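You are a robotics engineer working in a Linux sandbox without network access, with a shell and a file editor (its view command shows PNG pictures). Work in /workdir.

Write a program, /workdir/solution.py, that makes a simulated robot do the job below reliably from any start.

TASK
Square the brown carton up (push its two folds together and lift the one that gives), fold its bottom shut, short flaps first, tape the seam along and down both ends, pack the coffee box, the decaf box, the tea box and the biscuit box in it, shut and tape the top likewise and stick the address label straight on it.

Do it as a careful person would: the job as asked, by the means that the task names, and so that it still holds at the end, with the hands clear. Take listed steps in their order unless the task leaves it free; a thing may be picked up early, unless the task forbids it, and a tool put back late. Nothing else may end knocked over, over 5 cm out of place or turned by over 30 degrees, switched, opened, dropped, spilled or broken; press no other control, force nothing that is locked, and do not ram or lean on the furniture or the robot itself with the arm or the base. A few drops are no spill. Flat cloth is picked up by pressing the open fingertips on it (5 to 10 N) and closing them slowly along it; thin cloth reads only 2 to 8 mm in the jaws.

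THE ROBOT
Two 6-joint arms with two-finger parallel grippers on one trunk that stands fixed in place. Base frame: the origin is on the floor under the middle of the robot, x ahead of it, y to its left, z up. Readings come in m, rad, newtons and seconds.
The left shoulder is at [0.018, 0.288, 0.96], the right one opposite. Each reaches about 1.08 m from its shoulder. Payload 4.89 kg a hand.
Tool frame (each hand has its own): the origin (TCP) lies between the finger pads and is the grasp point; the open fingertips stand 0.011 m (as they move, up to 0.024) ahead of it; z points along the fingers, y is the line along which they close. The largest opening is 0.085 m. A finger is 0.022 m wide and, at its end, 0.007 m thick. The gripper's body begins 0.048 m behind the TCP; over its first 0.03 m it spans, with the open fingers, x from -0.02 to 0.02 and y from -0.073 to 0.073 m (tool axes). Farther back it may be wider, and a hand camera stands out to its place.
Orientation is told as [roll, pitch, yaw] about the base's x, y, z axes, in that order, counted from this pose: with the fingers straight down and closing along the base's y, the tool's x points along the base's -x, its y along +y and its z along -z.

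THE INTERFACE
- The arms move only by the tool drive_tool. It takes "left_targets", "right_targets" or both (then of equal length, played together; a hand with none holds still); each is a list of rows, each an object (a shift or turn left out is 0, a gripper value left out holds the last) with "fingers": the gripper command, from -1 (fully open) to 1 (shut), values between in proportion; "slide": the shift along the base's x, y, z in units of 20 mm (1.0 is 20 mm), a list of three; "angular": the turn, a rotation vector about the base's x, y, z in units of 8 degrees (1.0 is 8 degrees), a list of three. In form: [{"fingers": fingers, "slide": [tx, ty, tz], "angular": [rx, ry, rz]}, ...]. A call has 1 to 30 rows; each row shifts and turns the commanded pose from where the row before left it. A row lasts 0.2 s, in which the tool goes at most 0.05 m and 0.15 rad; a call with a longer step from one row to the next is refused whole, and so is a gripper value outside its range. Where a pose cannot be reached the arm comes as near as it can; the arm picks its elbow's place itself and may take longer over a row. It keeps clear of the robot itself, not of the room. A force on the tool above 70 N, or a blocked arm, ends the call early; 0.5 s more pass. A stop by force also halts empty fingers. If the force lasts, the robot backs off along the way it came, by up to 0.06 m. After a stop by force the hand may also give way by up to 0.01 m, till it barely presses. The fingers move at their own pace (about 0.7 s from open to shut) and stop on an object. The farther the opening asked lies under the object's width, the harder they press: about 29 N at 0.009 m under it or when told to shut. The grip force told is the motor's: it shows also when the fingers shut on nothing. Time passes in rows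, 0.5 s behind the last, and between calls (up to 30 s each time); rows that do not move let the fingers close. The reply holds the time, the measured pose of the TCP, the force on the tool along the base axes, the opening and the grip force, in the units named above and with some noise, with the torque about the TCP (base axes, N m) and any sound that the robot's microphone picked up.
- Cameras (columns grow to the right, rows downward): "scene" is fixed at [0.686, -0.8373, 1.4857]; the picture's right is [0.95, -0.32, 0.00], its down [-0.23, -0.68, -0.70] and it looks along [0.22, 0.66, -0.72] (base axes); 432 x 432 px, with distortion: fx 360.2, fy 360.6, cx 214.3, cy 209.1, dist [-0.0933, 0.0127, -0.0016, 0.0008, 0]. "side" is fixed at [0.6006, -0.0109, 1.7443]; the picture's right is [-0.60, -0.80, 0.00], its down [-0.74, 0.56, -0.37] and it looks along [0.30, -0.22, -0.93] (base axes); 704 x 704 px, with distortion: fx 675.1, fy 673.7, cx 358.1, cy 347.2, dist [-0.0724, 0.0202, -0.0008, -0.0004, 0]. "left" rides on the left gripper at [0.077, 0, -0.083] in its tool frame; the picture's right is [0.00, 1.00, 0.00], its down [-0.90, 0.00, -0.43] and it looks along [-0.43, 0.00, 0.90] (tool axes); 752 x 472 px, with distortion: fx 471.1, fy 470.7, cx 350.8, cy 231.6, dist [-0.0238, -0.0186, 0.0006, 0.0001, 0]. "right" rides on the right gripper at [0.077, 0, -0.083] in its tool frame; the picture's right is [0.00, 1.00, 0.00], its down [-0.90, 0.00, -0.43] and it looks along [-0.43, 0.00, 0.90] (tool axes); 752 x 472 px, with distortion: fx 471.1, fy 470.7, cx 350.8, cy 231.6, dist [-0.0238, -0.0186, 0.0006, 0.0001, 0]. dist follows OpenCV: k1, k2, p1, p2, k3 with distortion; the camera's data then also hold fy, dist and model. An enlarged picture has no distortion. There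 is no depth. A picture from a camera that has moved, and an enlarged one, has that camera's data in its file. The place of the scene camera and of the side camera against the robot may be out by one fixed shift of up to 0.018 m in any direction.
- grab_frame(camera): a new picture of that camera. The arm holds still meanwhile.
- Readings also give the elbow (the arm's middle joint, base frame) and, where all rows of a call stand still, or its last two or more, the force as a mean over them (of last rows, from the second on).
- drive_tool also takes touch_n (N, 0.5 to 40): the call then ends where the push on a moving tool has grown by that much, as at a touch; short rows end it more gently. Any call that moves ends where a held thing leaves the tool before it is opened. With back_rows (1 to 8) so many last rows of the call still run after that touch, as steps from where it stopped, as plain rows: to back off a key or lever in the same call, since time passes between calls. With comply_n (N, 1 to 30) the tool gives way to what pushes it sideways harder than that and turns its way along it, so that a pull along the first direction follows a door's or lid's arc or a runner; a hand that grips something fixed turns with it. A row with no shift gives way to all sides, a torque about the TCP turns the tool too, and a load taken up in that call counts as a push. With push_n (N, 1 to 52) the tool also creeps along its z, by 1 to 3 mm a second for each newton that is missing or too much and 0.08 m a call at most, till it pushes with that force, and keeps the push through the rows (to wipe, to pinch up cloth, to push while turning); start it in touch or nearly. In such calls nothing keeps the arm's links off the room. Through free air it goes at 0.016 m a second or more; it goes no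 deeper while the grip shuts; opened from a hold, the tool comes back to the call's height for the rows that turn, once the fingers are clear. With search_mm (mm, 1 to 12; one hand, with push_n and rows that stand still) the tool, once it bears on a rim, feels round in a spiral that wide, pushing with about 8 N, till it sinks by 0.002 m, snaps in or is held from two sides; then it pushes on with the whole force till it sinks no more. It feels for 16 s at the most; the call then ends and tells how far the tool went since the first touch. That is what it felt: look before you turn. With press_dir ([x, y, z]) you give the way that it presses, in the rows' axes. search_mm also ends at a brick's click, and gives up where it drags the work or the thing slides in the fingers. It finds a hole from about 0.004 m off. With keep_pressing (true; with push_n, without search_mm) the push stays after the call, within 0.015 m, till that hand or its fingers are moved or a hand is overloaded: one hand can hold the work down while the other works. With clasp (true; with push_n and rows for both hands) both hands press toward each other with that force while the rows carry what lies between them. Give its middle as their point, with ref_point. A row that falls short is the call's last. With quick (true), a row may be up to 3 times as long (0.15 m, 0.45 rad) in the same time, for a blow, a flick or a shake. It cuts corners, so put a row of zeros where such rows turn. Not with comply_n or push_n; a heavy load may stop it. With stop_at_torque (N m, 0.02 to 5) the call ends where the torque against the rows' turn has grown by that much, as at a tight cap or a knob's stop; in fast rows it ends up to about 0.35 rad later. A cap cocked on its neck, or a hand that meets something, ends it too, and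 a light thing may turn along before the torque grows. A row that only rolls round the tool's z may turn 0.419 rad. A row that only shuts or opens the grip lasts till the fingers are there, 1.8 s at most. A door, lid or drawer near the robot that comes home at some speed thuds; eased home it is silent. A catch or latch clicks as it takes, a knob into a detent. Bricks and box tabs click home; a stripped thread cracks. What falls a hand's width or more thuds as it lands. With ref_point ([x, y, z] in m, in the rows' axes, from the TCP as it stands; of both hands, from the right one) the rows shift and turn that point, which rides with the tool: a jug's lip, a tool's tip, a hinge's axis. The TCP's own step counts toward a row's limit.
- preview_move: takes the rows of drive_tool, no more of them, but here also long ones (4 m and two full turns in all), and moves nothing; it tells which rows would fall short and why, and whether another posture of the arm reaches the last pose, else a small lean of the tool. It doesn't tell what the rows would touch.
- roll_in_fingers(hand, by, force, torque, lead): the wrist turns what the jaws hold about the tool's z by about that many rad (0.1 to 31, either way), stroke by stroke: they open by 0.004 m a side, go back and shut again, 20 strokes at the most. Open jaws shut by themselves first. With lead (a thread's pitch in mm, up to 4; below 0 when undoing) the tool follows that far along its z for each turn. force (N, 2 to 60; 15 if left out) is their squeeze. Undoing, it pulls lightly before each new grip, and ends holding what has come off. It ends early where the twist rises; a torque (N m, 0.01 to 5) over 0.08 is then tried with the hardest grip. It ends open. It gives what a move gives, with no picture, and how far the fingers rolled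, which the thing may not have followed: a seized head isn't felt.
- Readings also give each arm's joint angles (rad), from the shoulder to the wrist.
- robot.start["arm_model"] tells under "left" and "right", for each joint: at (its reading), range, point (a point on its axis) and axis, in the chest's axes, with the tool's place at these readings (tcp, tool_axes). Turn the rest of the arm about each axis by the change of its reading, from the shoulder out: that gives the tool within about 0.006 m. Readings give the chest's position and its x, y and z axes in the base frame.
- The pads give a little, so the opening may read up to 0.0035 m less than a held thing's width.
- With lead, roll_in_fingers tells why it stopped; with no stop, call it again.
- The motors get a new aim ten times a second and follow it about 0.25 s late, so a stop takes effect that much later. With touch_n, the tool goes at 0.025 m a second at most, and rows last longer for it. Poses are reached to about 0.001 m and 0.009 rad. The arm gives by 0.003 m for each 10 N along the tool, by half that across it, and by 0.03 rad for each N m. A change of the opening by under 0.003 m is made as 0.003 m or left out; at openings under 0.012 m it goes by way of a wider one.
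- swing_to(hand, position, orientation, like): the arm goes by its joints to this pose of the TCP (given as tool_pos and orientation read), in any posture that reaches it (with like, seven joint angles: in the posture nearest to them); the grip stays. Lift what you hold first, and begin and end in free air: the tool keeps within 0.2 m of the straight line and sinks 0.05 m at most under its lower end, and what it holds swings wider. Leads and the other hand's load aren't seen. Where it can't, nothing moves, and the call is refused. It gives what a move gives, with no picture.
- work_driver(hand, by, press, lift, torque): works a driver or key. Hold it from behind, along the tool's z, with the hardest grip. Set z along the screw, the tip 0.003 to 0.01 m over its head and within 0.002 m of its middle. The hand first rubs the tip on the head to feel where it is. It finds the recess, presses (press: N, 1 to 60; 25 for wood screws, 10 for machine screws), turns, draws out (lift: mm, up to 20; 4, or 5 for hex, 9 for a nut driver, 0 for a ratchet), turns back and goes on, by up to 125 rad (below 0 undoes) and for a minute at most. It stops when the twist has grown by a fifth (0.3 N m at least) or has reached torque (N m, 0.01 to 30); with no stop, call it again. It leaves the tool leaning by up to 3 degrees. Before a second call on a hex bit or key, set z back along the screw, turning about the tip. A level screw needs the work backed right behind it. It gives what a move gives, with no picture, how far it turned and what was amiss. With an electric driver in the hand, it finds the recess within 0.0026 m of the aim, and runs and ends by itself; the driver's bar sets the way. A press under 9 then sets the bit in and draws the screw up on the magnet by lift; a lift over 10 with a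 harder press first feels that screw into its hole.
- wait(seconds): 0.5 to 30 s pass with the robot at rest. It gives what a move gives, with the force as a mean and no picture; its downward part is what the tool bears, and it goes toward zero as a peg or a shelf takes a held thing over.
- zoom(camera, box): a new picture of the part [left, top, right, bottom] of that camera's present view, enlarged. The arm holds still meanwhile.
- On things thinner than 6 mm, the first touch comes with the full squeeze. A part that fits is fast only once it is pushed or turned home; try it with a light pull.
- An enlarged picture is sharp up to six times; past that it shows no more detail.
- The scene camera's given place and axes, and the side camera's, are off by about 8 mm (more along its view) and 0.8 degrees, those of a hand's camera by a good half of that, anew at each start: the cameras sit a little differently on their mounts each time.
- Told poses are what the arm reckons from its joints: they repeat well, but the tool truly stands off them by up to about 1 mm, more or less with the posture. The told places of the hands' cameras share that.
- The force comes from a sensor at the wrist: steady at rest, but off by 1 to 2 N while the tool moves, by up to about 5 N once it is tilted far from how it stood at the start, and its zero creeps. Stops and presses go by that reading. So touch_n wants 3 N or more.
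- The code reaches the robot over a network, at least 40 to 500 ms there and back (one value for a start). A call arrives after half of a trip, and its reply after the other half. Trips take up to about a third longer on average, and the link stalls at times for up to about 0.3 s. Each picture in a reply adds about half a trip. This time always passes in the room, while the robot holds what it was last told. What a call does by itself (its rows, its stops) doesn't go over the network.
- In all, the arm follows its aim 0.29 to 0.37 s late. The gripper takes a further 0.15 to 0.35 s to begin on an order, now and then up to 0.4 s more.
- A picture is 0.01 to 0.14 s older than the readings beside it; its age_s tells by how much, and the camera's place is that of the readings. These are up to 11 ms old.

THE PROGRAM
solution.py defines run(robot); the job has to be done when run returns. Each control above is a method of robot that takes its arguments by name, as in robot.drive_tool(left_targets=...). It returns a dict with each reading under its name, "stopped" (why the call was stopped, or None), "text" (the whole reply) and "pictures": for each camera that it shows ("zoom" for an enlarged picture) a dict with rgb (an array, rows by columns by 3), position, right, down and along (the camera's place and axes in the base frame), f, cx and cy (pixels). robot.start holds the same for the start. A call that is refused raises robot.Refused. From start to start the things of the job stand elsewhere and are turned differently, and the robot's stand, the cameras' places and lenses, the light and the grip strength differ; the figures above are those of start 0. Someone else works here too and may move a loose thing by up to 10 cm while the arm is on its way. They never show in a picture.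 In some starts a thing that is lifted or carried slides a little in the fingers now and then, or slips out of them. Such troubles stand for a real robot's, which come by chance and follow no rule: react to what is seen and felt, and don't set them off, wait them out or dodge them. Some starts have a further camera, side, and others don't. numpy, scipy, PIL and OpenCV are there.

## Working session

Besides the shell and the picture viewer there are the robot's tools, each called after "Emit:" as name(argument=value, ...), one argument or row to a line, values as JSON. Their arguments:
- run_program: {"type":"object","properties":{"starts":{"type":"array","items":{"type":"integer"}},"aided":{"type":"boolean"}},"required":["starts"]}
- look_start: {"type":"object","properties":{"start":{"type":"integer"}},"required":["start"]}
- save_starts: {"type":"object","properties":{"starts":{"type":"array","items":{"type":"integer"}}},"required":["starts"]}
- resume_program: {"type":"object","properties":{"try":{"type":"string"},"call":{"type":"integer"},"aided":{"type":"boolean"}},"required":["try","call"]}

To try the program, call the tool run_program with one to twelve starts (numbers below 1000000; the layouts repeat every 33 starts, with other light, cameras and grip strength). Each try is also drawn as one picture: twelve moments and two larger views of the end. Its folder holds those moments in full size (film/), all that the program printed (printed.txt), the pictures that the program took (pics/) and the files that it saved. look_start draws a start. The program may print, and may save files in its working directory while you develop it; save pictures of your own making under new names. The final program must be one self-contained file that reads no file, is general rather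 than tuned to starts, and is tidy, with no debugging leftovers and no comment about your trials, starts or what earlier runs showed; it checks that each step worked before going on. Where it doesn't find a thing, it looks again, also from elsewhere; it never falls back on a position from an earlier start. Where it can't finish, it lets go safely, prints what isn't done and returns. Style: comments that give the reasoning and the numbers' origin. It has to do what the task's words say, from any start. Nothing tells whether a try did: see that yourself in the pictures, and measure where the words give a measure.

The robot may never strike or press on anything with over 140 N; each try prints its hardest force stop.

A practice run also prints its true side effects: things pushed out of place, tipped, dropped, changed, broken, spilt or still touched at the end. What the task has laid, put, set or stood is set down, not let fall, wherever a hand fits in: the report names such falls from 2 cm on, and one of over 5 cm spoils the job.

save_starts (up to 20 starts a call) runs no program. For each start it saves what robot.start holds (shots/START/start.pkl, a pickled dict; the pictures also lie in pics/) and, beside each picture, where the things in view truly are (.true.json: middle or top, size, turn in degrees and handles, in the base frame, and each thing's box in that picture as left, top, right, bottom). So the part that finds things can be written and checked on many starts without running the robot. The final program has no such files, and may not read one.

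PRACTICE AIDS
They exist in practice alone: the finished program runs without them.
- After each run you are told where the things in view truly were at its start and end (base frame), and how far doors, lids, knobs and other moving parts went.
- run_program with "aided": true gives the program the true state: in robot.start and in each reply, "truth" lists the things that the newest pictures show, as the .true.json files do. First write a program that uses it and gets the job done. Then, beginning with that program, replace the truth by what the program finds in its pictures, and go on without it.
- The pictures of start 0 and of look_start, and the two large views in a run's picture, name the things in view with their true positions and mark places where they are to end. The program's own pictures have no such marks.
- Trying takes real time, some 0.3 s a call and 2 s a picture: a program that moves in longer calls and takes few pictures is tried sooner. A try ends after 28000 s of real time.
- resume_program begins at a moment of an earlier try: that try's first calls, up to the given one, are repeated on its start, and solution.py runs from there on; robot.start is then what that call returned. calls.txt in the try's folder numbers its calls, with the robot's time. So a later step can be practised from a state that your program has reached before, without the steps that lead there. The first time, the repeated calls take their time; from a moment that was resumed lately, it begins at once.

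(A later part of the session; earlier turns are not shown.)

Emit:
run_program(
  starts=[105,107,128,130,123,99,114,117,120,121,125,131],
  aided=true,
)

```text
start 105: the program ran to its end; ended at 1050 s after 380 calls; force stops 0; side effects: none; picture: runs/057_start105/film.png
truly, at the start (base frame, m): brown carton middle [0.747, -0.163, 0.742], turned -94.0 degrees; coffee box middle [0.71, 0.072, 0.761], turned 29.0 degrees; brown carton inside top [0.703, -0.16, 0.818], turned -94.0 degrees; decaf box middle [1.057, 0.191, 0.761], turned -94.0 degrees; tea box middle [0.731, 0.269, 0.76], turned -33.0 degrees; biscuit box middle [0.823, 0.152, 0.759], turned 99.0 degrees; address label middle [0.961, 0.057, 0.815], turned -103.0 degrees; brown carton back bottom flap middle [0.648, -0.306, 0.751], turned to 0.0 degrees (shut 90.0, open 0.0); brown carton back wall middle [0.737, -0.313, 0.751], turned to 178.0 degrees (shut 90.0, open 0.0); brown carton front bottom flap middle [0.659, -0.157, 0.742], turned to 0.0 degrees (shut 90.0, open 0.0); brown carton back top flap middle [0.826, -0.319, 0.751], turned to 0.0 degrees (shut 90.0, open 0.0); brown carton left bottom flap middle [0.665, -0.122, 0.748], turned to 0.0 degrees (shut 90.0, open 0.0); brown carton left wall middle [0.75, -0.128, 0.748], turned to 2.0 degrees (shut 90.0, open 0.0); brown carton front top flap middle [0.836, -0.169, 0.742], turned to 0.0 degrees (shut 90.0, open 0.0); brown carton left top flap middle [0.835, -0.134, 0.748], turned to 0.0 degrees (shut 90.0, open 0.0)
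truly, at the end (base frame, m): brown carton middle [0.804, -0.096, 0.792], turned -69.0 degrees; coffee box middle [0.714, -0.078, 0.768], turned 111.0 degrees; brown carton inside top [0.732, -0.123, 0.748], turned -69.0 degrees; decaf box middle [0.749, -0.173, 0.768], turned -69.0 degrees; tea box middle [0.715, -0.08, 0.809], turned 111.0 degrees; biscuit box middle [0.75, -0.173, 0.808], turned 111.0 degrees; address label middle [0.698, -0.14, 0.845], turned -159.0 degrees
truly, parts that move: brown carton back bottom flap turns from 90 (shut) to 0 (open) degrees: 0 at the start, -0.5 to 90.3 on the way, 90 at the end; brown carton back wall turns from 90 (shut) to 0 (open) degrees: 178 at the start, 66 to 178 on the way, 91 at the end; brown carton front bottom flap turns from 90 (shut) to 0 (open) degrees: 0 at the start, -0.5 to 90.3 on the way, 90 at the end; brown carton back top flap turns from 90 (shut) to 0 (open) degrees: 0 at the start, 0 to 90.3 on the way, 90.1 at the end; brown carton left bottom flap turns from 90 (shut) to 0 (open) degrees: 0 at the start, 0 to 122.6 on the way, 89.7 at the end; brown carton left wall turns from 90 (shut) to 0 (open) degrees: 2 at the start, 2 to 114 on the way, 89 at the end; brown carton front top flap turns from 90 (shut) to 0 (open) degrees: 0 at the start, -0.2 to 90.3 on the way, 90.1 at the end; brown carton left top flap turns from 90 (shut) to 0 (open) degrees: 0 at the start, 0 to 90 on the way, 89.8 at the end
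All steps are done.

start 107: the program ran to its end; ended at 996 s after 368 calls; force stops 0; side effects: none; picture: runs/057_start107/film.png
truly, at the start (base frame, m): brown carton middle [0.756, -0.195, 0.742], turned -94.0 degrees; coffee box middle [0.895, 0.176, 0.761], turned -3.0 degrees; brown carton inside top [0.712, -0.192, 0.818], turned -94.0 degrees; decaf box middle [0.759, 0.237, 0.761], turned -168.0 degrees; tea box middle [0.777, -0.013, 0.76], turned 119.0 degrees; biscuit box middle [0.665, 0.154, 0.759], turned -88.0 degrees; address label middle [0.921, -0.01, 0.815], turned -105.0 degrees; brown carton back bottom flap middle [0.658, -0.339, 0.751], turned to 0.0 degrees (shut 90.0, open 0.0); brown carton front bottom flap middle [0.668, -0.189, 0.742], turned to 0.0 degrees (shut 90.0, open 0.0); brown carton left bottom flap middle [0.674, -0.154, 0.748], turned to 0.0 degrees (shut 90.0, open 0.0); brown carton right bottom flap middle [0.66, -0.374, 0.744], turned to -0.0 degrees (shut 90.0, open 0.0); brown carton back wall middle [0.747, -0.344, 0.751], turned to 178.0 degrees (shut 90.0, open 0.0); brown carton left wall middle [0.759, -0.16, 0.748], turned to 2.0 degrees (shut 90.0, open 0.0); brown carton right wall middle [0.744, -0.38, 0.744], turned to 2.0 degrees (shut 90.0, open 0.0); brown carton back top flap middle [0.835, -0.35, 0.751], turned to 0.0 degrees (shut 90.0, open 0.0); brown carton left top flap middle [0.843, -0.165, 0.748], turned to 0.0 degrees (shut 90.0, open 0.0)
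truly, at the end (base frame, m): brown carton middle [0.754, -0.147, 0.792], turned -70.0 degrees; coffee box middle [0.665, -0.129, 0.768], turned 110.0 degrees; brown carton inside top [0.682, -0.173, 0.748], turned -70.0 degrees; decaf box middle [0.7, -0.222, 0.768], turned 110.0 degrees; tea box middle [0.667, -0.131, 0.809], turned -70.0 degrees; biscuit box middle [0.699, -0.221, 0.808], turned 110.0 degrees; address label middle [0.646, -0.188, 0.845], turned -160.0 degrees; brown carton back top flap middle [0.646, -0.188, 0.843], turned to 90.1 degrees (shut 90.0, open 0.0); brown carton right top flap middle [0.707, -0.243, 0.839], turned to 89.8 degrees (shut 90.0, open 0.0); brown carton back wall middle [0.61, -0.201, 0.792], turned to 90.9 degrees (shut 90.0, open 0.0)
truly, parts that move: brown carton back bottom flap turns from 90 (shut) to 0 (open) degrees: 0 at the start, -0.6 to 90.3 on the way, 90 at the end; brown carton front bottom flap turns from 90 (shut) to 0 (open) degrees: 0 at the start, -0.1 to 90.3 on the way, 90 at the end; brown carton left bottom flap turns from 90 (shut) to 0 (open) degrees: 0 at the start, 0 to 127.8 on the way, 89.7 at the end; brown carton right bottom flap turns from 90 (shut) to 0 (open) degrees: -0 at the start, -0 to 125.2 on the way, 89.7 at the end; brown carton back wall turns from 90 (shut) to 0 (open) degrees: 178 at the start, 82.3 to 178 on the way, 90.9 at the end; brown carton left wall turns from 90 (shut) to 0 (open) degrees: 2 at the start, 2 to 97.7 on the way, 89.1 at the end; brown carton right wall turns from 90 (shut) to 0 (open) degrees: 2 at the start, 2 to 97.7 on the way, 89.1 at the end; brown carton back top flap turns from 90 (shut) to 0 (open) degrees: 0 at the start, -0.1 to 90.3 on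 the way, 90.1 at the end
All steps are done.

start 128: the program ran to its end; ended at 1245 s after 410 calls; force stops 0; side effects: none; picture: runs/057_start128/film.png
truly, at the start (base frame, m): brown carton middle [0.841, -0.305, 0.742], turned -94.0 degrees; coffee box middle [0.86, 0.052, 0.761], turned -15.0 degrees; brown carton inside top [0.797, -0.302, 0.818], turned -94.0 degrees; decaf box middle [0.75, 0.17, 0.761], turned -130.0 degrees; tea box middle [0.874, -0.061, 0.76], turned -58.0 degrees; biscuit box middle [0.763, -0.086, 0.759], turned -59.0 degrees; address label middle [1.04, 0.055, 0.815], turned -69.0 degrees; brown carton back bottom flap middle [0.743, -0.448, 0.751], turned to 0.0 degrees (shut 90.0, open 0.0); brown carton front bottom flap middle [0.753, -0.299, 0.742], turned to 0.0 degrees (shut 90.0, open 0.0); brown carton right bottom flap middle [0.744, -0.484, 0.744], turned to -0.0 degrees (shut 90.0, open 0.0); brown carton left bottom flap middle [0.759, -0.264, 0.748], turned to 0.0 degrees (shut 90.0, open 0.0); brown carton back wall middle [0.831, -0.455, 0.751], turned to 178.0 degrees (shut 90.0, open 0.0)
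truly, at the end (base frame, m): brown carton middle [0.851, -0.155, 0.793], turned -71.0 degrees; coffee box middle [0.759, -0.133, 0.768], turned 109.0 degrees; brown carton inside top [0.779, -0.18, 0.748], turned -71.0 degrees; decaf box middle [0.794, -0.229, 0.768], turned 109.0 degrees; tea box middle [0.761, -0.133, 0.809], turned 110.0 degrees; biscuit box middle [0.794, -0.229, 0.808], turned -71.0 degrees; address label middle [0.747, -0.2, 0.845], turned -160.0 degrees
truly, parts that move: brown carton back bottom flap turns from 90 (shut) to 0 (open) degrees: 0 at the start, 0 to 90.3 on the way, 89.9 at the end; brown carton front bottom flap turns from 90 (shut) to 0 (open) degrees: 0 at the start, 0 to 90.3 on the way, 89.9 at the end; brown carton right bottom flap turns from 90 (shut) to 0 (open) degrees: -0 at the start, -0 to 122.9 on the way, 89.7 at the end; brown carton left bottom flap turns from 90 (shut) to 0 (open) degrees: 0 at the start, 0 to 129.5 on the way, 89.7 at the end; brown carton back wall turns from 90 (shut) to 0 (open) degrees: 178 at the start, 82.4 to 178 on the way, 91 at the end; brown carton left wall turns from 90 (shut) to 0 (open) degrees: 2 at the start, 2 to 97.6 on the way, 89 at the end; brown carton left top flap turns from 90 (shut) to 0 (open) degrees: 0 at the start, 0 to 90 on the way, 89.8 at the end; brown carton front top flap turns from 90 (shut) to 0 (open) degrees: 0 at the start, 0 to 90.3 on the way, 90.1 at the end
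All steps are done.

start 130: the program ran to its end; ended at 997 s after 366 calls; force stops 0; side effects: none; picture: runs/057_start130/film.png
truly, at the start (base frame, m): brown carton middle [0.695, -0.137, 0.742], turned -59.0 degrees; coffee box middle [0.623, 0.073, 0.761], turned 168.0 degrees; brown carton inside top [0.657, -0.16, 0.818], turned -59.0 degrees; decaf box middle [0.741, 0.126, 0.761], turned -8.0 degrees; tea box middle [0.93, 0.021, 0.76], turned -4.0 degrees; biscuit box middle [0.655, 0.258, 0.759], turned -53.0 degrees; address label middle [0.872, 0.167, 0.815], turned -101.0 degrees; brown carton left bottom flap middle [0.604, -0.151, 0.748], turned to 0.0 degrees (shut 90.0, open 0.0); brown carton front bottom flap middle [0.619, -0.183, 0.742], turned to 0.0 degrees (shut 90.0, open 0.0); brown carton left wall middle [0.677, -0.107, 0.748], turned to 2.0 degrees (shut 90.0, open 0.0); brown carton back bottom flap middle [0.697, -0.311, 0.751], turned to 0.0 degrees (shut 90.0, open 0.0); label feeder middle [0.875, 0.167, 0.777], turned -101.0 degrees; brown carton left top flap middle [0.75, -0.063, 0.748], turned to 0.0 degrees (shut 90.0, open 0.0); brown carton back wall middle [0.773, -0.266, 0.751], turned to 178.0 degrees (shut 90.0, open 0.0); brown carton front top flap middle [0.771, -0.091, 0.742], turned to 0.0 degrees (shut 90.0, open 0.0)
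truly, at the end (base frame, m): brown carton middle [0.703, -0.099, 0.793], turned -71.0 degrees; coffee box middle [0.613, -0.076, 0.768], turned -70.0 degrees; brown carton inside top [0.63, -0.124, 0.748], turned -71.0 degrees; decaf box middle [0.646, -0.174, 0.768], turned -71.0 degrees; tea box middle [0.612, -0.079, 0.809], turned 109.0 degrees; biscuit box middle [0.646, -0.174, 0.808], turned -71.0 degrees; address label middle [0.597, -0.14, 0.845], turned -160.0 degrees; brown carton right top flap middle [0.654, -0.195, 0.839], turned to 89.8 degrees (shut 90.0, open 0.0); brown carton back top flap middle [0.594, -0.138, 0.843], turned to 90.1 degrees (shut 90.0, open 0.0); brown carton right wall middle [0.667, -0.23, 0.792], turned to 89.3 degrees (shut 90.0, open 0.0)
truly, parts that move: brown carton left bottom flap turns from 90 (shut) to 0 (open) degrees: 0 at the start, 0 to 126.5 on the way, 89.7 at the end; brown carton front bottom flap turns from 90 (shut) to 0 (open) degrees: 0 at the start, -0.1 to 90.3 on the way, 90 at the end; brown carton left wall turns from 90 (shut) to 0 (open) degrees: 2 at the start, 2 to 113.9 on the way, 89.3 at the end; brown carton back bottom flap turns from 90 (shut) to 0 (open) degrees: 0 at the start, -0.5 to 90.3 on the way, 90 at the end; brown carton left top flap turns from 90 (shut) to 0 (open) degrees: 0 at the start, 0 to 90 on the way, 89.8 at the end; brown carton back wall turns from 90 (shut) to 0 (open) degrees: 178 at the start, 66.1 to 178 on the way, 90.7 at the end; brown carton front top flap turns from 90 (shut) to 0 (open) degrees: 0 at the start, -0.2 to 90.3 on the way, 90.1 at the end; brown carton back top flap turns from 90 (shut) to 0 (open) degrees: 0 at the start, 0 to 90.3 on the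 way, 90.1 at the end
All steps are done.

start 123: the program ran to its end; ended at 1180 s after 379 calls; force stops 0; side effects: none; picture: runs/057_start123/film.png
truly, at the start (base frame, m): brown carton middle [0.67, -0.155, 0.742], turned -90.0 degrees; coffee box middle [0.565, 0.045, 0.761], turned -86.0 degrees; brown carton inside top [0.625, -0.155, 0.818], turned -90.0 degrees; decaf box middle [0.56, 0.195, 0.761], turned 26.0 degrees; tea box middle [0.694, 0.021, 0.76], turned -78.0 degrees; biscuit box middle [0.718, 0.171, 0.759], turned 57.0 degrees; address label middle [0.833, 0.07, 0.815], turned -90.0 degrees; brown carton back bottom flap middle [0.581, -0.305, 0.751], turned to 0.0 degrees (shut 90.0, open 0.0); brown carton right bottom flap middle [0.585, -0.34, 0.744], turned to -0.0 degrees (shut 90.0, open 0.0); brown carton back wall middle [0.67, -0.305, 0.751], turned to 178.0 degrees (shut 90.0, open 0.0); brown carton right wall middle [0.67, -0.34, 0.744], turned to 2.0 degrees (shut 90.0, open 0.0); brown carton back top flap middle [0.759, -0.305, 0.751], turned to 0.0 degrees (shut 90.0, open 0.0); brown carton front bottom flap middle [0.581, -0.155, 0.742], turned to 0.0 degrees (shut 90.0, open 0.0); brown carton left bottom flap middle [0.585, -0.12, 0.748], turned to 0.0 degrees (shut 90.0, open 0.0); red tape gun middle [0.689, -0.556, 0.769], turned 10.0 degrees; brown carton left wall middle [0.67, -0.12, 0.748], turned to 2.0 degrees (shut 90.0, open 0.0)
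truly, at the end (base frame, m): brown carton middle [0.653, -0.15, 0.793], turned -71.0 degrees; coffee box middle [0.564, -0.128, 0.768], turned 109.0 degrees; brown carton inside top [0.581, -0.175, 0.748], turned -71.0 degrees; decaf box middle [0.598, -0.224, 0.768], turned -71.0 degrees; tea box middle [0.564, -0.129, 0.809], turned 109.0 degrees; biscuit box middle [0.598, -0.224, 0.808], turned 109.0 degrees; address label middle [0.547, -0.191, 0.845], turned -161.0 degrees; brown carton right top flap middle [0.605, -0.246, 0.839], turned to 89.8 degrees (shut 90.0, open 0.0); brown carton back top flap middle [0.545, -0.19, 0.843], turned to 90.1 degrees (shut 90.0, open 0.0); brown carton right wall middle [0.618, -0.282, 0.792], turned to 89.2 degrees (shut 90.0, open 0.0); brown carton back wall middle [0.509, -0.202, 0.792], turned to 90.8 degrees (shut 90.0, open 0.0); brown carton front top flap middle [0.617, -0.163, 0.843], turned to 90.1 degrees (shut 90.0, open 0.0); brown carton left top flap middle [0.557, -0.106, 0.839], turned to 89.8 degrees (shut 90.0, open 0.0)
truly, parts that move: brown carton back bottom flap turns from 90 (shut) to 0 (open) degrees: 0 at the start, -0.3 to 90.3 on the way, 90 at the end; brown carton right bottom flap turns from 90 (shut) to 0 (open) degrees: -0 at the start, -0 to 124.8 on the way, 89.7 at the end; brown carton back wall turns from 90 (shut) to 0 (open) degrees: 178 at the start, 82.6 to 178 on the way, 90.8 at the end; brown carton right wall turns from 90 (shut) to 0 (open) degrees: 2 at the start, 2 to 97.4 on the way, 89.2 at the end; brown carton back top flap turns from 90 (shut) to 0 (open) degrees: 0 at the start, 0 to 90.3 on the way, 90.1 at the end; brown carton front bottom flap turns from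 90 (shut) to 0 (open) degrees: 0 at the start, 0 to 90.3 on the way, 90 at the end; brown carton left bottom flap turns from 90 (shut) to 0 (open) degrees: 0 at the start, 0 to 126.8 on the way, 89.7 at the end; brown carton left wall turns from 90 (shut) to 0 (open) degrees: 2 at the start, 2 to 97.4 on the way, 89.2 at the end
All steps are done.

start 99: the program ran to its end; ended at 1128 s after 395 calls; force stops 0; side effects: none; picture: runs/057_start99/film.png
truly, at the start (base frame, m): brown carton middle [0.836, -0.292, 0.742], turned -63.0 degrees; coffee box middle [0.737, -0.089, 0.761], turned 99.0 degrees; brown carton inside top [0.796, -0.312, 0.818], turned -63.0 degrees; decaf box middle [0.922, 0.162, 0.761], turned 30.0 degrees; tea box middle [0.834, -0.089, 0.76], turned -24.0 degrees; biscuit box middle [0.715, 0.05, 0.759], turned 2.0 degrees; address label middle [1.008, -0.134, 0.815], turned -95.0 degrees; brown carton left bottom flap middle [0.744, -0.299, 0.748], turned to 0.0 degrees (shut 90.0, open 0.0); brown carton front bottom flap middle [0.756, -0.332, 0.742], turned to 0.0 degrees (shut 90.0, open 0.0); brown carton left wall middle [0.82, -0.261, 0.748], turned to 2.0 degrees (shut 90.0, open 0.0); brown carton back bottom flap middle [0.824, -0.466, 0.751], turned to 0.0 degrees (shut 90.0, open 0.0); brown carton right bottom flap middle [0.843, -0.496, 0.744], turned to -0.0 degrees (shut 90.0, open 0.0); brown carton back wall middle [0.903, -0.426, 0.751], turned to 178.0 degrees (shut 90.0, open 0.0)
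truly, at the end (base frame, m): brown carton middle [0.794, -0.196, 0.793], turned -70.0 degrees; coffee box middle [0.702, -0.175, 0.768], turned -70.0 degrees; brown carton inside top [0.722, -0.222, 0.748], turned -70.0 degrees; decaf box middle [0.736, -0.269, 0.768], turned -70.0 degrees; tea box middle [0.705, -0.18, 0.809], turned 110.0 degrees; biscuit box middle [0.736, -0.27, 0.808], turned -70.0 degrees; address label middle [0.688, -0.237, 0.845], turned -160.0 degrees; brown carton back top flap middle [0.686, -0.237, 0.843], turned to 90.1 degrees (shut 90.0, open 0.0); brown carton right top flap middle [0.747, -0.293, 0.839], turned to 89.8 degrees (shut 90.0, open 0.0); brown carton back wall middle [0.65, -0.25, 0.792], turned to 90.9 degrees (shut 90.0, open 0.0)
truly, parts that move: brown carton left bottom flap turns from 90 (shut) to 0 (open) degrees: 0 at the start, 0 to 123.8 on the way, 89.7 at the end; brown carton front bottom flap turns from 90 (shut) to 0 (open) degrees: 0 at the start, -0.1 to 90.3 on the way, 89.9 at the end; brown carton left wall turns from 90 (shut) to 0 (open) degrees: 2 at the start, 2 to 115.3 on the way, 89.1 at the end; brown carton back bottom flap turns from 90 (shut) to 0 (open) degrees: 0 at the start, -0.1 to 90.3 on the way, 89.9 at the end; brown carton right bottom flap turns from 90 (shut) to 0 (open) degrees: -0 at the start, -0 to 131.4 on the way, 89.7 at the end; brown carton back wall turns from 90 (shut) to 0 (open) degrees: 178 at the start, 64.7 to 178 on the way, 90.9 at the end; brown carton left top flap turns from 90 (shut) to 0 (open) degrees: 0 at the start, 0 to 90 on the way, 89.8 at the end; brown carton front top flap turns from 90 (shut) to 0 (open) degrees: 0 at the start, -0.1 to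 90.3 on the way, 90.1 at the end
All steps are done.

start 114: the program ran to its end; ended at 1153 s after 405 calls; force stops 0; side effects: none; picture: runs/057_start114/film.png
truly, at the start (base frame, m): brown carton middle [0.77, -0.205, 0.742], turned -90.0 degrees; coffee box middle [0.757, 0.027, 0.761], turned 16.0 degrees; brown carton inside top [0.725, -0.205, 0.818], turned -90.0 degrees; decaf box middle [0.642, 0.18, 0.761], turned -93.0 degrees; tea box middle [0.763, 0.136, 0.76], turned 19.0 degrees; biscuit box middle [0.95, -0.104, 0.759], turned 96.0 degrees; address label middle [0.933, 0.02, 0.815], turned -90.0 degrees; brown carton back bottom flap middle [0.681, -0.355, 0.751], turned to 0.0 degrees (shut 90.0, open 0.0); brown carton right bottom flap middle [0.685, -0.39, 0.744], turned to -0.0 degrees (shut 90.0, open 0.0); brown carton back wall middle [0.77, -0.355, 0.751], turned to 178.0 degrees (shut 90.0, open 0.0); brown carton front bottom flap middle [0.681, -0.205, 0.742], turned to 0.0 degrees (shut 90.0, open 0.0); brown carton right wall middle [0.77, -0.39, 0.744], turned to 2.0 degrees (shut 90.0, open 0.0); brown carton left bottom flap middle [0.685, -0.17, 0.748], turned to 0.0 degrees (shut 90.0, open 0.0); brown carton left wall middle [0.77, -0.17, 0.748], turned to 2.0 degrees (shut 90.0, open 0.0); brown carton back top flap middle [0.859, -0.355, 0.751], turned to 0.0 degrees (shut 90.0, open 0.0); brown carton right top flap middle [0.855, -0.39, 0.744], turned to -0.0 degrees (shut 90.0, open 0.0)
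truly, at the end (base frame, m): brown carton middle [0.749, -0.151, 0.792], turned -71.0 degrees; coffee box middle [0.66, -0.131, 0.768], turned 109.0 degrees; brown carton inside top [0.676, -0.176, 0.748], turned -71.0 degrees; decaf box middle [0.693, -0.224, 0.768], turned 109.0 degrees; tea box middle [0.66, -0.131, 0.809], turned 109.0 degrees; biscuit box middle [0.692, -0.223, 0.808], turned -71.0 degrees; address label middle [0.643, -0.193, 0.845], turned -160.0 degrees; brown carton back top flap middle [0.64, -0.191, 0.843], turned to 90.1 degrees (shut 90.0, open 0.0); brown carton right top flap middle [0.7, -0.247, 0.839], turned to 89.8 degrees (shut 90.0, open 0.0); brown carton back wall middle [0.604, -0.203, 0.792], turned to 90.9 degrees (shut 90.0, open 0.0); brown carton right wall middle [0.713, -0.283, 0.792], turned to 89.1 degrees (shut 90.0, open 0.0)
truly, parts that move: brown carton back bottom flap turns from 90 (shut) to 0 (open) degrees: 0 at the start, -0.5 to 90.3 on the way, 90 at the end; brown carton right bottom flap turns from 90 (shut) to 0 (open) degrees: -0 at the start, -0 to 129.3 on the way, 89.7 at the end; brown carton back wall turns from 90 (shut) to 0 (open) degrees: 178 at the start, 67.2 to 178 on the way, 90.9 at the end; brown carton front bottom flap turns from 90 (shut) to 0 (open) degrees: 0 at the start, 0 to 90.3 on the way, 90 at the end; brown carton right wall turns from 90 (shut) to 0 (open) degrees: 2 at the start, 2 to 112.8 on the way, 89.1 at the end; brown carton left bottom flap turns from 90 (shut) to 0 (open) degrees: 0 at the start, 0 to 125.5 on the way, 89.7 at the end; brown carton left wall turns from 90 (shut) to 0 (open) degrees: 2 at the start, 2 to 112.8 on the way, 89.1 at the end; brown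 carton back top flap turns from 90 (shut) to 0 (open) degrees: 0 at the start, 0 to 90.3 on the way, 90.1 at the end
Could not pack the boxes: the right hand has lost what it carried.
All steps are done.

start 117: the program ran to its end; ended at 1211 s after 416 calls; force stops 0; side effects: none; picture: runs/057_start117/film.png
truly, at the start (base frame, m): brown carton middle [0.806, -0.14, 0.742], turned -63.0 degrees; coffee box middle [0.598, 0.017, 0.761], turned -45.0 degrees; brown carton inside top [0.766, -0.16, 0.818], turned -63.0 degrees; decaf box middle [0.64, 0.263, 0.761], turned 172.0 degrees; tea box middle [0.698, 0.078, 0.76], turned -82.0 degrees; biscuit box middle [0.807, 0.158, 0.759], turned -82.0 degrees; address label middle [0.918, 0.109, 0.815], turned -92.0 degrees; brown carton left bottom flap middle [0.714, -0.147, 0.748], turned to 0.0 degrees (shut 90.0, open 0.0); brown carton front bottom flap middle [0.726, -0.18, 0.742], turned to 0.1 degrees (shut 90.0, open 0.0); brown carton left wall middle [0.79, -0.109, 0.748], turned to 2.0 degrees (shut 90.0, open 0.0); brown carton back bottom flap middle [0.794, -0.314, 0.751], turned to 0.0 degrees (shut 90.0, open 0.0); brown carton right bottom flap middle [0.813, -0.344, 0.744], turned to 0.0 degrees (shut 90.0, open 0.0); brown carton back wall middle [0.873, -0.274, 0.751], turned to 178.0 degrees (shut 90.0, open 0.0); brown carton left top flap middle [0.866, -0.071, 0.748], turned to 0.0 degrees (shut 90.0, open 0.0); label feeder middle [0.921, 0.109, 0.777], turned -92.0 degrees; brown carton front top flap middle [0.885, -0.1, 0.742], turned to 0.0 degrees (shut 90.0, open 0.0)
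truly, at the end (base frame, m): brown carton middle [0.704, -0.106, 0.793], turned -70.0 degrees; coffee box middle [0.614, -0.088, 0.768], turned 110.0 degrees; brown carton inside top [0.632, -0.132, 0.748], turned -70.0 degrees; decaf box middle [0.648, -0.183, 0.768], turned 110.0 degrees; tea box middle [0.614, -0.089, 0.809], turned 110.0 degrees; biscuit box middle [0.648, -0.182, 0.808], turned 110.0 degrees; address label middle [0.595, -0.148, 0.845], turned -160.0 degrees; brown carton right top flap middle [0.656, -0.203, 0.839], turned to 89.8 degrees (shut 90.0, open 0.0); brown carton back top flap middle [0.596, -0.148, 0.843], turned to 90.1 degrees (shut 90.0, open 0.0); brown carton right wall middle [0.67, -0.239, 0.792], turned to 89.0 degrees (shut 90.0, open 0.0); brown carton back wall middle [0.56, -0.161, 0.792], turned to 91.0 degrees (shut 90.0, open 0.0)
truly, parts that move: brown carton left bottom flap turns from 90 (shut) to 0 (open) degrees: 0 at the start, 0 to 126.2 on the way, 89.7 at the end; brown carton front bottom flap turns from 90 (shut) to 0 (open) degrees: 0.1 at the start, -0.1 to 90.3 on the way, 89.9 at the end; brown carton left wall turns from 90 (shut) to 0 (open) degrees: 2 at the start, 2 to 97.7 on the way, 89 at the end; brown carton back bottom flap turns from 90 (shut) to 0 (open) degrees: 0 at the start, -0.4 to 90.3 on the way, 89.9 at the end; brown carton right bottom flap turns from 90 (shut) to 0 (open) degrees: 0 at the start, 0 to 126.4 on the way, 89.7 at the end; brown carton back wall turns from 90 (shut) to 0 (open) degrees: 178 at the start, 82.3 to 178 on the way, 91 at the end; brown carton left top flap turns from 90 (shut) to 0 (open) degrees: 0 at the start, 0 to 90 on the way, 89.8 at the end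; brown carton front top flap turns from 90 (shut) to 0 (open) degrees: 0 at the start, 0 to 90.3 on the way, 90.1 at the end
Could not stick the label on: the label cannot be reached.
Could not stick the label on: the label cannot be reached.
All steps are done.

start 120: the program ran to its end; ended at 1237 s after 408 calls; force stops 0; side effects: none; picture: runs/057_start120/film.png
truly, at the start (base frame, m): coffee box middle [0.832, 0.031, 0.761], turned 62.0 degrees; brown carton inside top [0.82, -0.161, 0.818], turned -129.0 degrees; decaf box middle [0.698, 0.035, 0.761], turned 170.0 degrees; tea box middle [1.007, 0.191, 0.76], turned 110.0 degrees; biscuit box middle [0.842, 0.21, 0.759], turned -59.0 degrees; address label middle [1.0, 0.039, 0.815], turned -109.0 degrees; brown carton right bottom flap middle [0.672, -0.28, 0.744], turned to -0.0 degrees (shut 90.0, open 0.0); brown carton back bottom flap middle [0.691, -0.25, 0.751], turned to 0.0 degrees (shut 90.0, open 0.0); brown carton right wall middle [0.738, -0.333, 0.744], turned to 2.0 degrees (shut 90.0, open 0.0); brown carton back wall middle [0.76, -0.306, 0.751], turned to 178.0 degrees (shut 90.0, open 0.0); brown carton right top flap middle [0.804, -0.387, 0.744], turned to -0.0 degrees (shut 90.0, open 0.0); brown carton back top flap middle [0.829, -0.362, 0.751], turned to 0.0 degrees (shut 90.0, open 0.0); brown carton front bottom flap middle [0.786, -0.133, 0.742], turned to 0.0 degrees (shut 90.0, open 0.0); brown carton left bottom flap middle [0.811, -0.109, 0.748], turned to 0.0 degrees (shut 90.0, open 0.0)
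truly, at the end (base frame, m): brown carton middle [0.8, -0.099, 0.793], turned -70.0 degrees; coffee box middle [0.709, -0.079, 0.768], turned 110.0 degrees; brown carton inside top [0.728, -0.125, 0.748], turned -70.0 degrees; decaf box middle [0.745, -0.175, 0.768], turned 110.0 degrees; tea box middle [0.71, -0.079, 0.809], turned -71.0 degrees; biscuit box middle [0.744, -0.175, 0.808], turned -70.0 degrees; address label middle [0.694, -0.141, 0.845], turned -160.0 degrees
truly, parts that move: brown carton right bottom flap turns from 90 (shut) to 0 (open) degrees: -0 at the start, -0 to 126.7 on the way, 89.7 at the end; brown carton back bottom flap turns from 90 (shut) to 0 (open) degrees: 0 at the start, -0.5 to 90.3 on the way, 90 at the end; brown carton right wall turns from 90 (shut) to 0 (open) degrees: 2 at the start, 2 to 97.8 on the way, 89 at the end; brown carton back wall turns from 90 (shut) to 0 (open) degrees: 178 at the start, 82.2 to 178 on the way, 91 at the end; brown carton right top flap turns from 90 (shut) to 0 (open) degrees: -0 at the start, -0 to 90 on the way, 89.8 at the end; brown carton back top flap turns from 90 (shut) to 0 (open) degrees: 0 at the start, 0 to 90.3 on the way, 90.1 at the end; brown carton front bottom flap turns from 90 (shut) to 0 (open) degrees: 0 at the start, -0.1 to 90.3 on the way, 90 at the end; brown carton left bottom flap turns from 90 (shut) to 0 (open) degrees: 0 at the start, 0 to 127.7 on the way, 89.7 at the end
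Could not pack the boxes: the left hand has lost what it carried.
All steps are done.

start 121: the program ran to its end; ended at 1017 s after 360 calls; force stops 0; side effects: none; picture: runs/057_start121/film.png
truly, at the start (base frame, m): brown carton middle [0.778, -0.114, 0.742], turned -75.0 degrees; coffee box middle [0.699, 0.354, 0.761], turned -179.0 degrees; brown carton inside top [0.735, -0.126, 0.818], turned -75.0 degrees; decaf box middle [0.681, 0.194, 0.761], turned 135.0 degrees; tea box middle [0.708, 0.083, 0.76], turned 7.0 degrees; biscuit box middle [0.812, 0.169, 0.759], turned -140.0 degrees; address label middle [0.955, 0.156, 0.815], turned -105.0 degrees; brown carton front bottom flap middle [0.692, -0.137, 0.742], turned to 0.0 degrees (shut 90.0, open 0.0); brown carton back bottom flap middle [0.73, -0.282, 0.751], turned to 0.0 degrees (shut 90.0, open 0.0); brown carton left bottom flap middle [0.686, -0.102, 0.748], turned to 0.0 degrees (shut 90.0, open 0.0); brown carton back wall middle [0.816, -0.259, 0.751], turned to 178.0 degrees (shut 90.0, open 0.0); brown carton left wall middle [0.769, -0.08, 0.748], turned to 2.0 degrees (shut 90.0, open 0.0); brown carton front top flap middle [0.863, -0.091, 0.742], turned to 0.0 degrees (shut 90.0, open 0.0); brown carton left top flap middle [0.851, -0.058, 0.748], turned to 0.0 degrees (shut 90.0, open 0.0); brown carton back top flap middle [0.902, -0.236, 0.751], turned to 0.0 degrees (shut 90.0, open 0.0); red tape gun middle [0.814, -0.439, 0.769], turned 10.0 degrees
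truly, at the end (base frame, m): brown carton middle [0.75, -0.04, 0.793], turned -70.0 degrees; coffee box middle [0.661, -0.025, 0.768], turned -70.0 degrees; brown carton inside top [0.678, -0.066, 0.748], turned -70.0 degrees; decaf box middle [0.695, -0.115, 0.768], turned 110.0 degrees; tea box middle [0.66, -0.022, 0.809], turned -70.0 degrees; biscuit box middle [0.694, -0.113, 0.808], turned 110.0 degrees; address label middle [0.642, -0.083, 0.845], turned -160.0 degrees
truly, parts that move: brown carton front bottom flap turns from 90 (shut) to 0 (open) degrees: 0 at the start, 0 to 90.3 on the way, 89.9 at the end; brown carton back bottom flap turns from 90 (shut) to 0 (open) degrees: 0 at the start, -0.4 to 90.3 on the way, 89.9 at the end; brown carton left bottom flap turns from 90 (shut) to 0 (open) degrees: 0 at the start, 0 to 126.6 on the way, 89.7 at the end; brown carton back wall turns from 90 (shut) to 0 (open) degrees: 178 at the start, 82.1 to 178 on the way, 90.9 at the end; brown carton left wall turns from 90 (shut) to 0 (open) degrees: 2 at the start, 2 to 97.9 on the way, 89.1 at the end; brown carton front top flap turns from 90 (shut) to 0 (open) degrees: 0 at the start, -0.6 to 90.3 on the way, 90.1 at the end; brown carton left top flap turns from 90 (shut) to 0 (open) degrees: 0 at the start, 0 to 90 on the way, 89.8 at the end; brown carton back top flap turns from 90 (shut) to 0 (open) degrees: 0 at the start, -0.1 to 90.3 on the way, 90.1 at the end
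All steps are done.

start 125: the program ran to its end; ended at 1068 s after 398 calls; force stops 0; side effects: none; picture: runs/057_start125/film.png
truly, at the start (base frame, m): brown carton middle [0.607, -0.28, 0.742], turned -84.0 degrees; coffee box middle [0.623, -0.093, 0.761], turned -140.0 degrees; brown carton inside top [0.563, -0.284, 0.818], turned -84.0 degrees; decaf box middle [0.634, 0.051, 0.761], turned 128.0 degrees; tea box middle [0.694, 0.16, 0.76], turned 168.0 degrees; biscuit box middle [0.885, 0.057, 0.759], turned 180.0 degrees; address label middle [0.877, -0.06, 0.815], turned -111.0 degrees; brown carton left bottom flap middle [0.519, -0.253, 0.748], turned to 0.0 degrees (shut 90.0, open 0.0); brown carton front bottom flap middle [0.519, -0.288, 0.742], turned to 0.0 degrees (shut 90.0, open 0.0); brown carton left wall middle [0.604, -0.245, 0.748], turned to 2.0 degrees (shut 90.0, open 0.0); brown carton back bottom flap middle [0.533, -0.437, 0.751], turned to 0.0 degrees (shut 90.0, open 0.0); brown carton back wall middle [0.621, -0.429, 0.751], turned to 178.0 degrees (shut 90.0, open 0.0); brown carton left top flap middle [0.688, -0.236, 0.748], turned to 0.0 degrees (shut 90.0, open 0.0); brown carton front top flap middle [0.695, -0.271, 0.742], turned to 0.0 degrees (shut 90.0, open 0.0); brown carton right bottom flap middle [0.54, -0.472, 0.744], turned to -0.0 degrees (shut 90.0, open 0.0); brown carton back top flap middle [0.71, -0.42, 0.751], turned to 0.0 degrees (shut 90.0, open 0.0)
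truly, at the end (base frame, m): brown carton middle [0.654, -0.167, 0.792], turned -70.0 degrees; coffee box middle [0.563, -0.147, 0.768], turned -70.0 degrees; brown carton inside top [0.581, -0.192, 0.748], turned -70.0 degrees; decaf box middle [0.595, -0.239, 0.768], turned 110.0 degrees; tea box middle [0.565, -0.149, 0.809], turned -70.0 degrees; biscuit box middle [0.597, -0.241, 0.808], turned 109.0 degrees; address label middle [0.547, -0.206, 0.845], turned -160.0 degrees; brown carton right top flap middle [0.606, -0.263, 0.839], turned to 89.8 degrees (shut 90.0, open 0.0); brown carton back top flap middle [0.545, -0.207, 0.843], turned to 90.1 degrees (shut 90.0, open 0.0); brown carton right wall middle [0.619, -0.299, 0.792], turned to 89.1 degrees (shut 90.0, open 0.0); brown carton back wall middle [0.51, -0.22, 0.792], turned to 90.9 degrees (shut 90.0, open 0.0); brown carton front top flap middle [0.618, -0.179, 0.843], turned to 90.1 degrees (shut 90.0, open 0.0); brown carton left top flap middle [0.557, -0.124, 0.839], turned to 89.8 degrees (shut 90.0, open 0.0)
truly, parts that move: brown carton left bottom flap turns from 90 (shut) to 0 (open) degrees: 0 at the start, 0 to 129.3 on the way, 89.7 at the end; brown carton front bottom flap turns from 90 (shut) to 0 (open) degrees: 0 at the start, -0.1 to 90.3 on the way, 90 at the end; brown carton left wall turns from 90 (shut) to 0 (open) degrees: 2 at the start, 2 to 97.4 on the way, 89.1 at the end; brown carton back bottom flap turns from 90 (shut) to 0 (open) degrees: 0 at the start, -0.3 to 90.3 on the way, 90 at the end; brown carton back wall turns from 90 (shut) to 0 (open) degrees: 178 at the start, 82.6 to 178 on the way, 90.9 at the end; brown carton left top flap turns from 90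 (shut) to 0 (open) degrees: 0 at the start, 0 to 90 on the way, 89.8 at the end; brown carton front top flap turns from 90 (shut) to 0 (open) degrees: 0 at the start, -0.4 to 90.3 on the way, 90.1 at the end; brown carton right bottom flap turns from 90 (shut) to 0 (open) degrees: -0 at the start, -0 to 125.8 on the way, 89.7 at the end
All steps are done.

start 131: the program ran to its end; ended at 1068 s after 386 calls; force stops 0; side effects: none; picture: runs/057_start131/film.png
truly, at the start (base frame, m): brown carton middle [0.724, -0.235, 0.742], turned -79.0 degrees; coffee box middle [0.917, 0.077, 0.761], turned -87.0 degrees; brown carton inside top [0.68, -0.243, 0.818], turned -79.0 degrees; decaf box middle [0.731, 0.104, 0.761], turned 114.0 degrees; tea box middle [0.904, -0.082, 0.76], turned 56.0 degrees; biscuit box middle [0.732, -0.044, 0.759], turned 60.0 degrees; address label middle [1.036, -0.046, 0.815], turned -111.0 degrees; brown carton back bottom flap middle [0.666, -0.399, 0.751], turned to 0.0 degrees (shut 90.0, open 0.0); brown carton right bottom flap middle [0.676, -0.433, 0.744], turned to -0.0 degrees (shut 90.0, open 0.0); brown carton back wall middle [0.753, -0.382, 0.751], turned to 178.0 degrees (shut 90.0, open 0.0); brown carton front bottom flap middle [0.636, -0.252, 0.742], turned to 0.0 degrees (shut 90.0, open 0.0); brown carton right wall middle [0.76, -0.416, 0.744], turned to 2.0 degrees (shut 90.0, open 0.0); brown carton left bottom flap middle [0.633, -0.217, 0.748], turned to 0.0 degrees (shut 90.0, open 0.0); brown carton left wall middle [0.717, -0.2, 0.748], turned to 2.0 degrees (shut 90.0, open 0.0); brown carton back top flap middle [0.84, -0.364, 0.751], turned to 0.0 degrees (shut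 90.0, open 0.0); brown carton right top flap middle [0.843, -0.399, 0.744], turned to -0.0 degrees (shut 90.0, open 0.0)
truly, at the end (base frame, m): brown carton middle [0.799, -0.097, 0.793], turned -70.0 degrees; coffee box middle [0.707, -0.078, 0.768], turned 110.0 degrees; brown carton inside top [0.727, -0.123, 0.748], turned -70.0 degrees; decaf box middle [0.742, -0.173, 0.768], turned 110.0 degrees; tea box middle [0.709, -0.077, 0.809], turned 110.0 degrees; biscuit box middle [0.742, -0.172, 0.808], turned 110.0 degrees; address label middle [0.695, -0.143, 0.845], turned -158.0 degrees
truly, parts that move: brown carton back bottom flap turns from 90 (shut) to 0 (open) degrees: 0 at the start, -0.3 to 90.3 on the way, 89.9 at the end; brown carton right bottom flap turns from 90 (shut) to 0 (open) degrees: -0 at the start, -0 to 130.4 on the way, 89.7 at the end; brown carton back wall turns from 90 (shut) to 0 (open) degrees: 178 at the start, 64 to 178 on the way, 91 at the end; brown carton front bottom flap turns from 90 (shut) to 0 (open) degrees: 0 at the start, -0.5 to 90.3 on the way, 89.9 at the end; brown carton right wall turns from 90 (shut) to 0 (open) degrees: 2 at the start, 2 to 116.1 on the way, 89 at the end; brown carton left bottom flap turns from 90 (shut) to 0 (open) degrees: 0 at the start, 0 to 123.9 on the way, 89.7 at the end; brown carton left wall turns from 90 (shut) to 0 (open) degrees: 2 at the start, 2 to 116 on the way, 89 at the end; brown carton back top flap turns from 90 (shut) to 0 (open) degrees: 0 at the start, 0 to 90.3 on the way, 90.1 at the end
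All steps are done.
```

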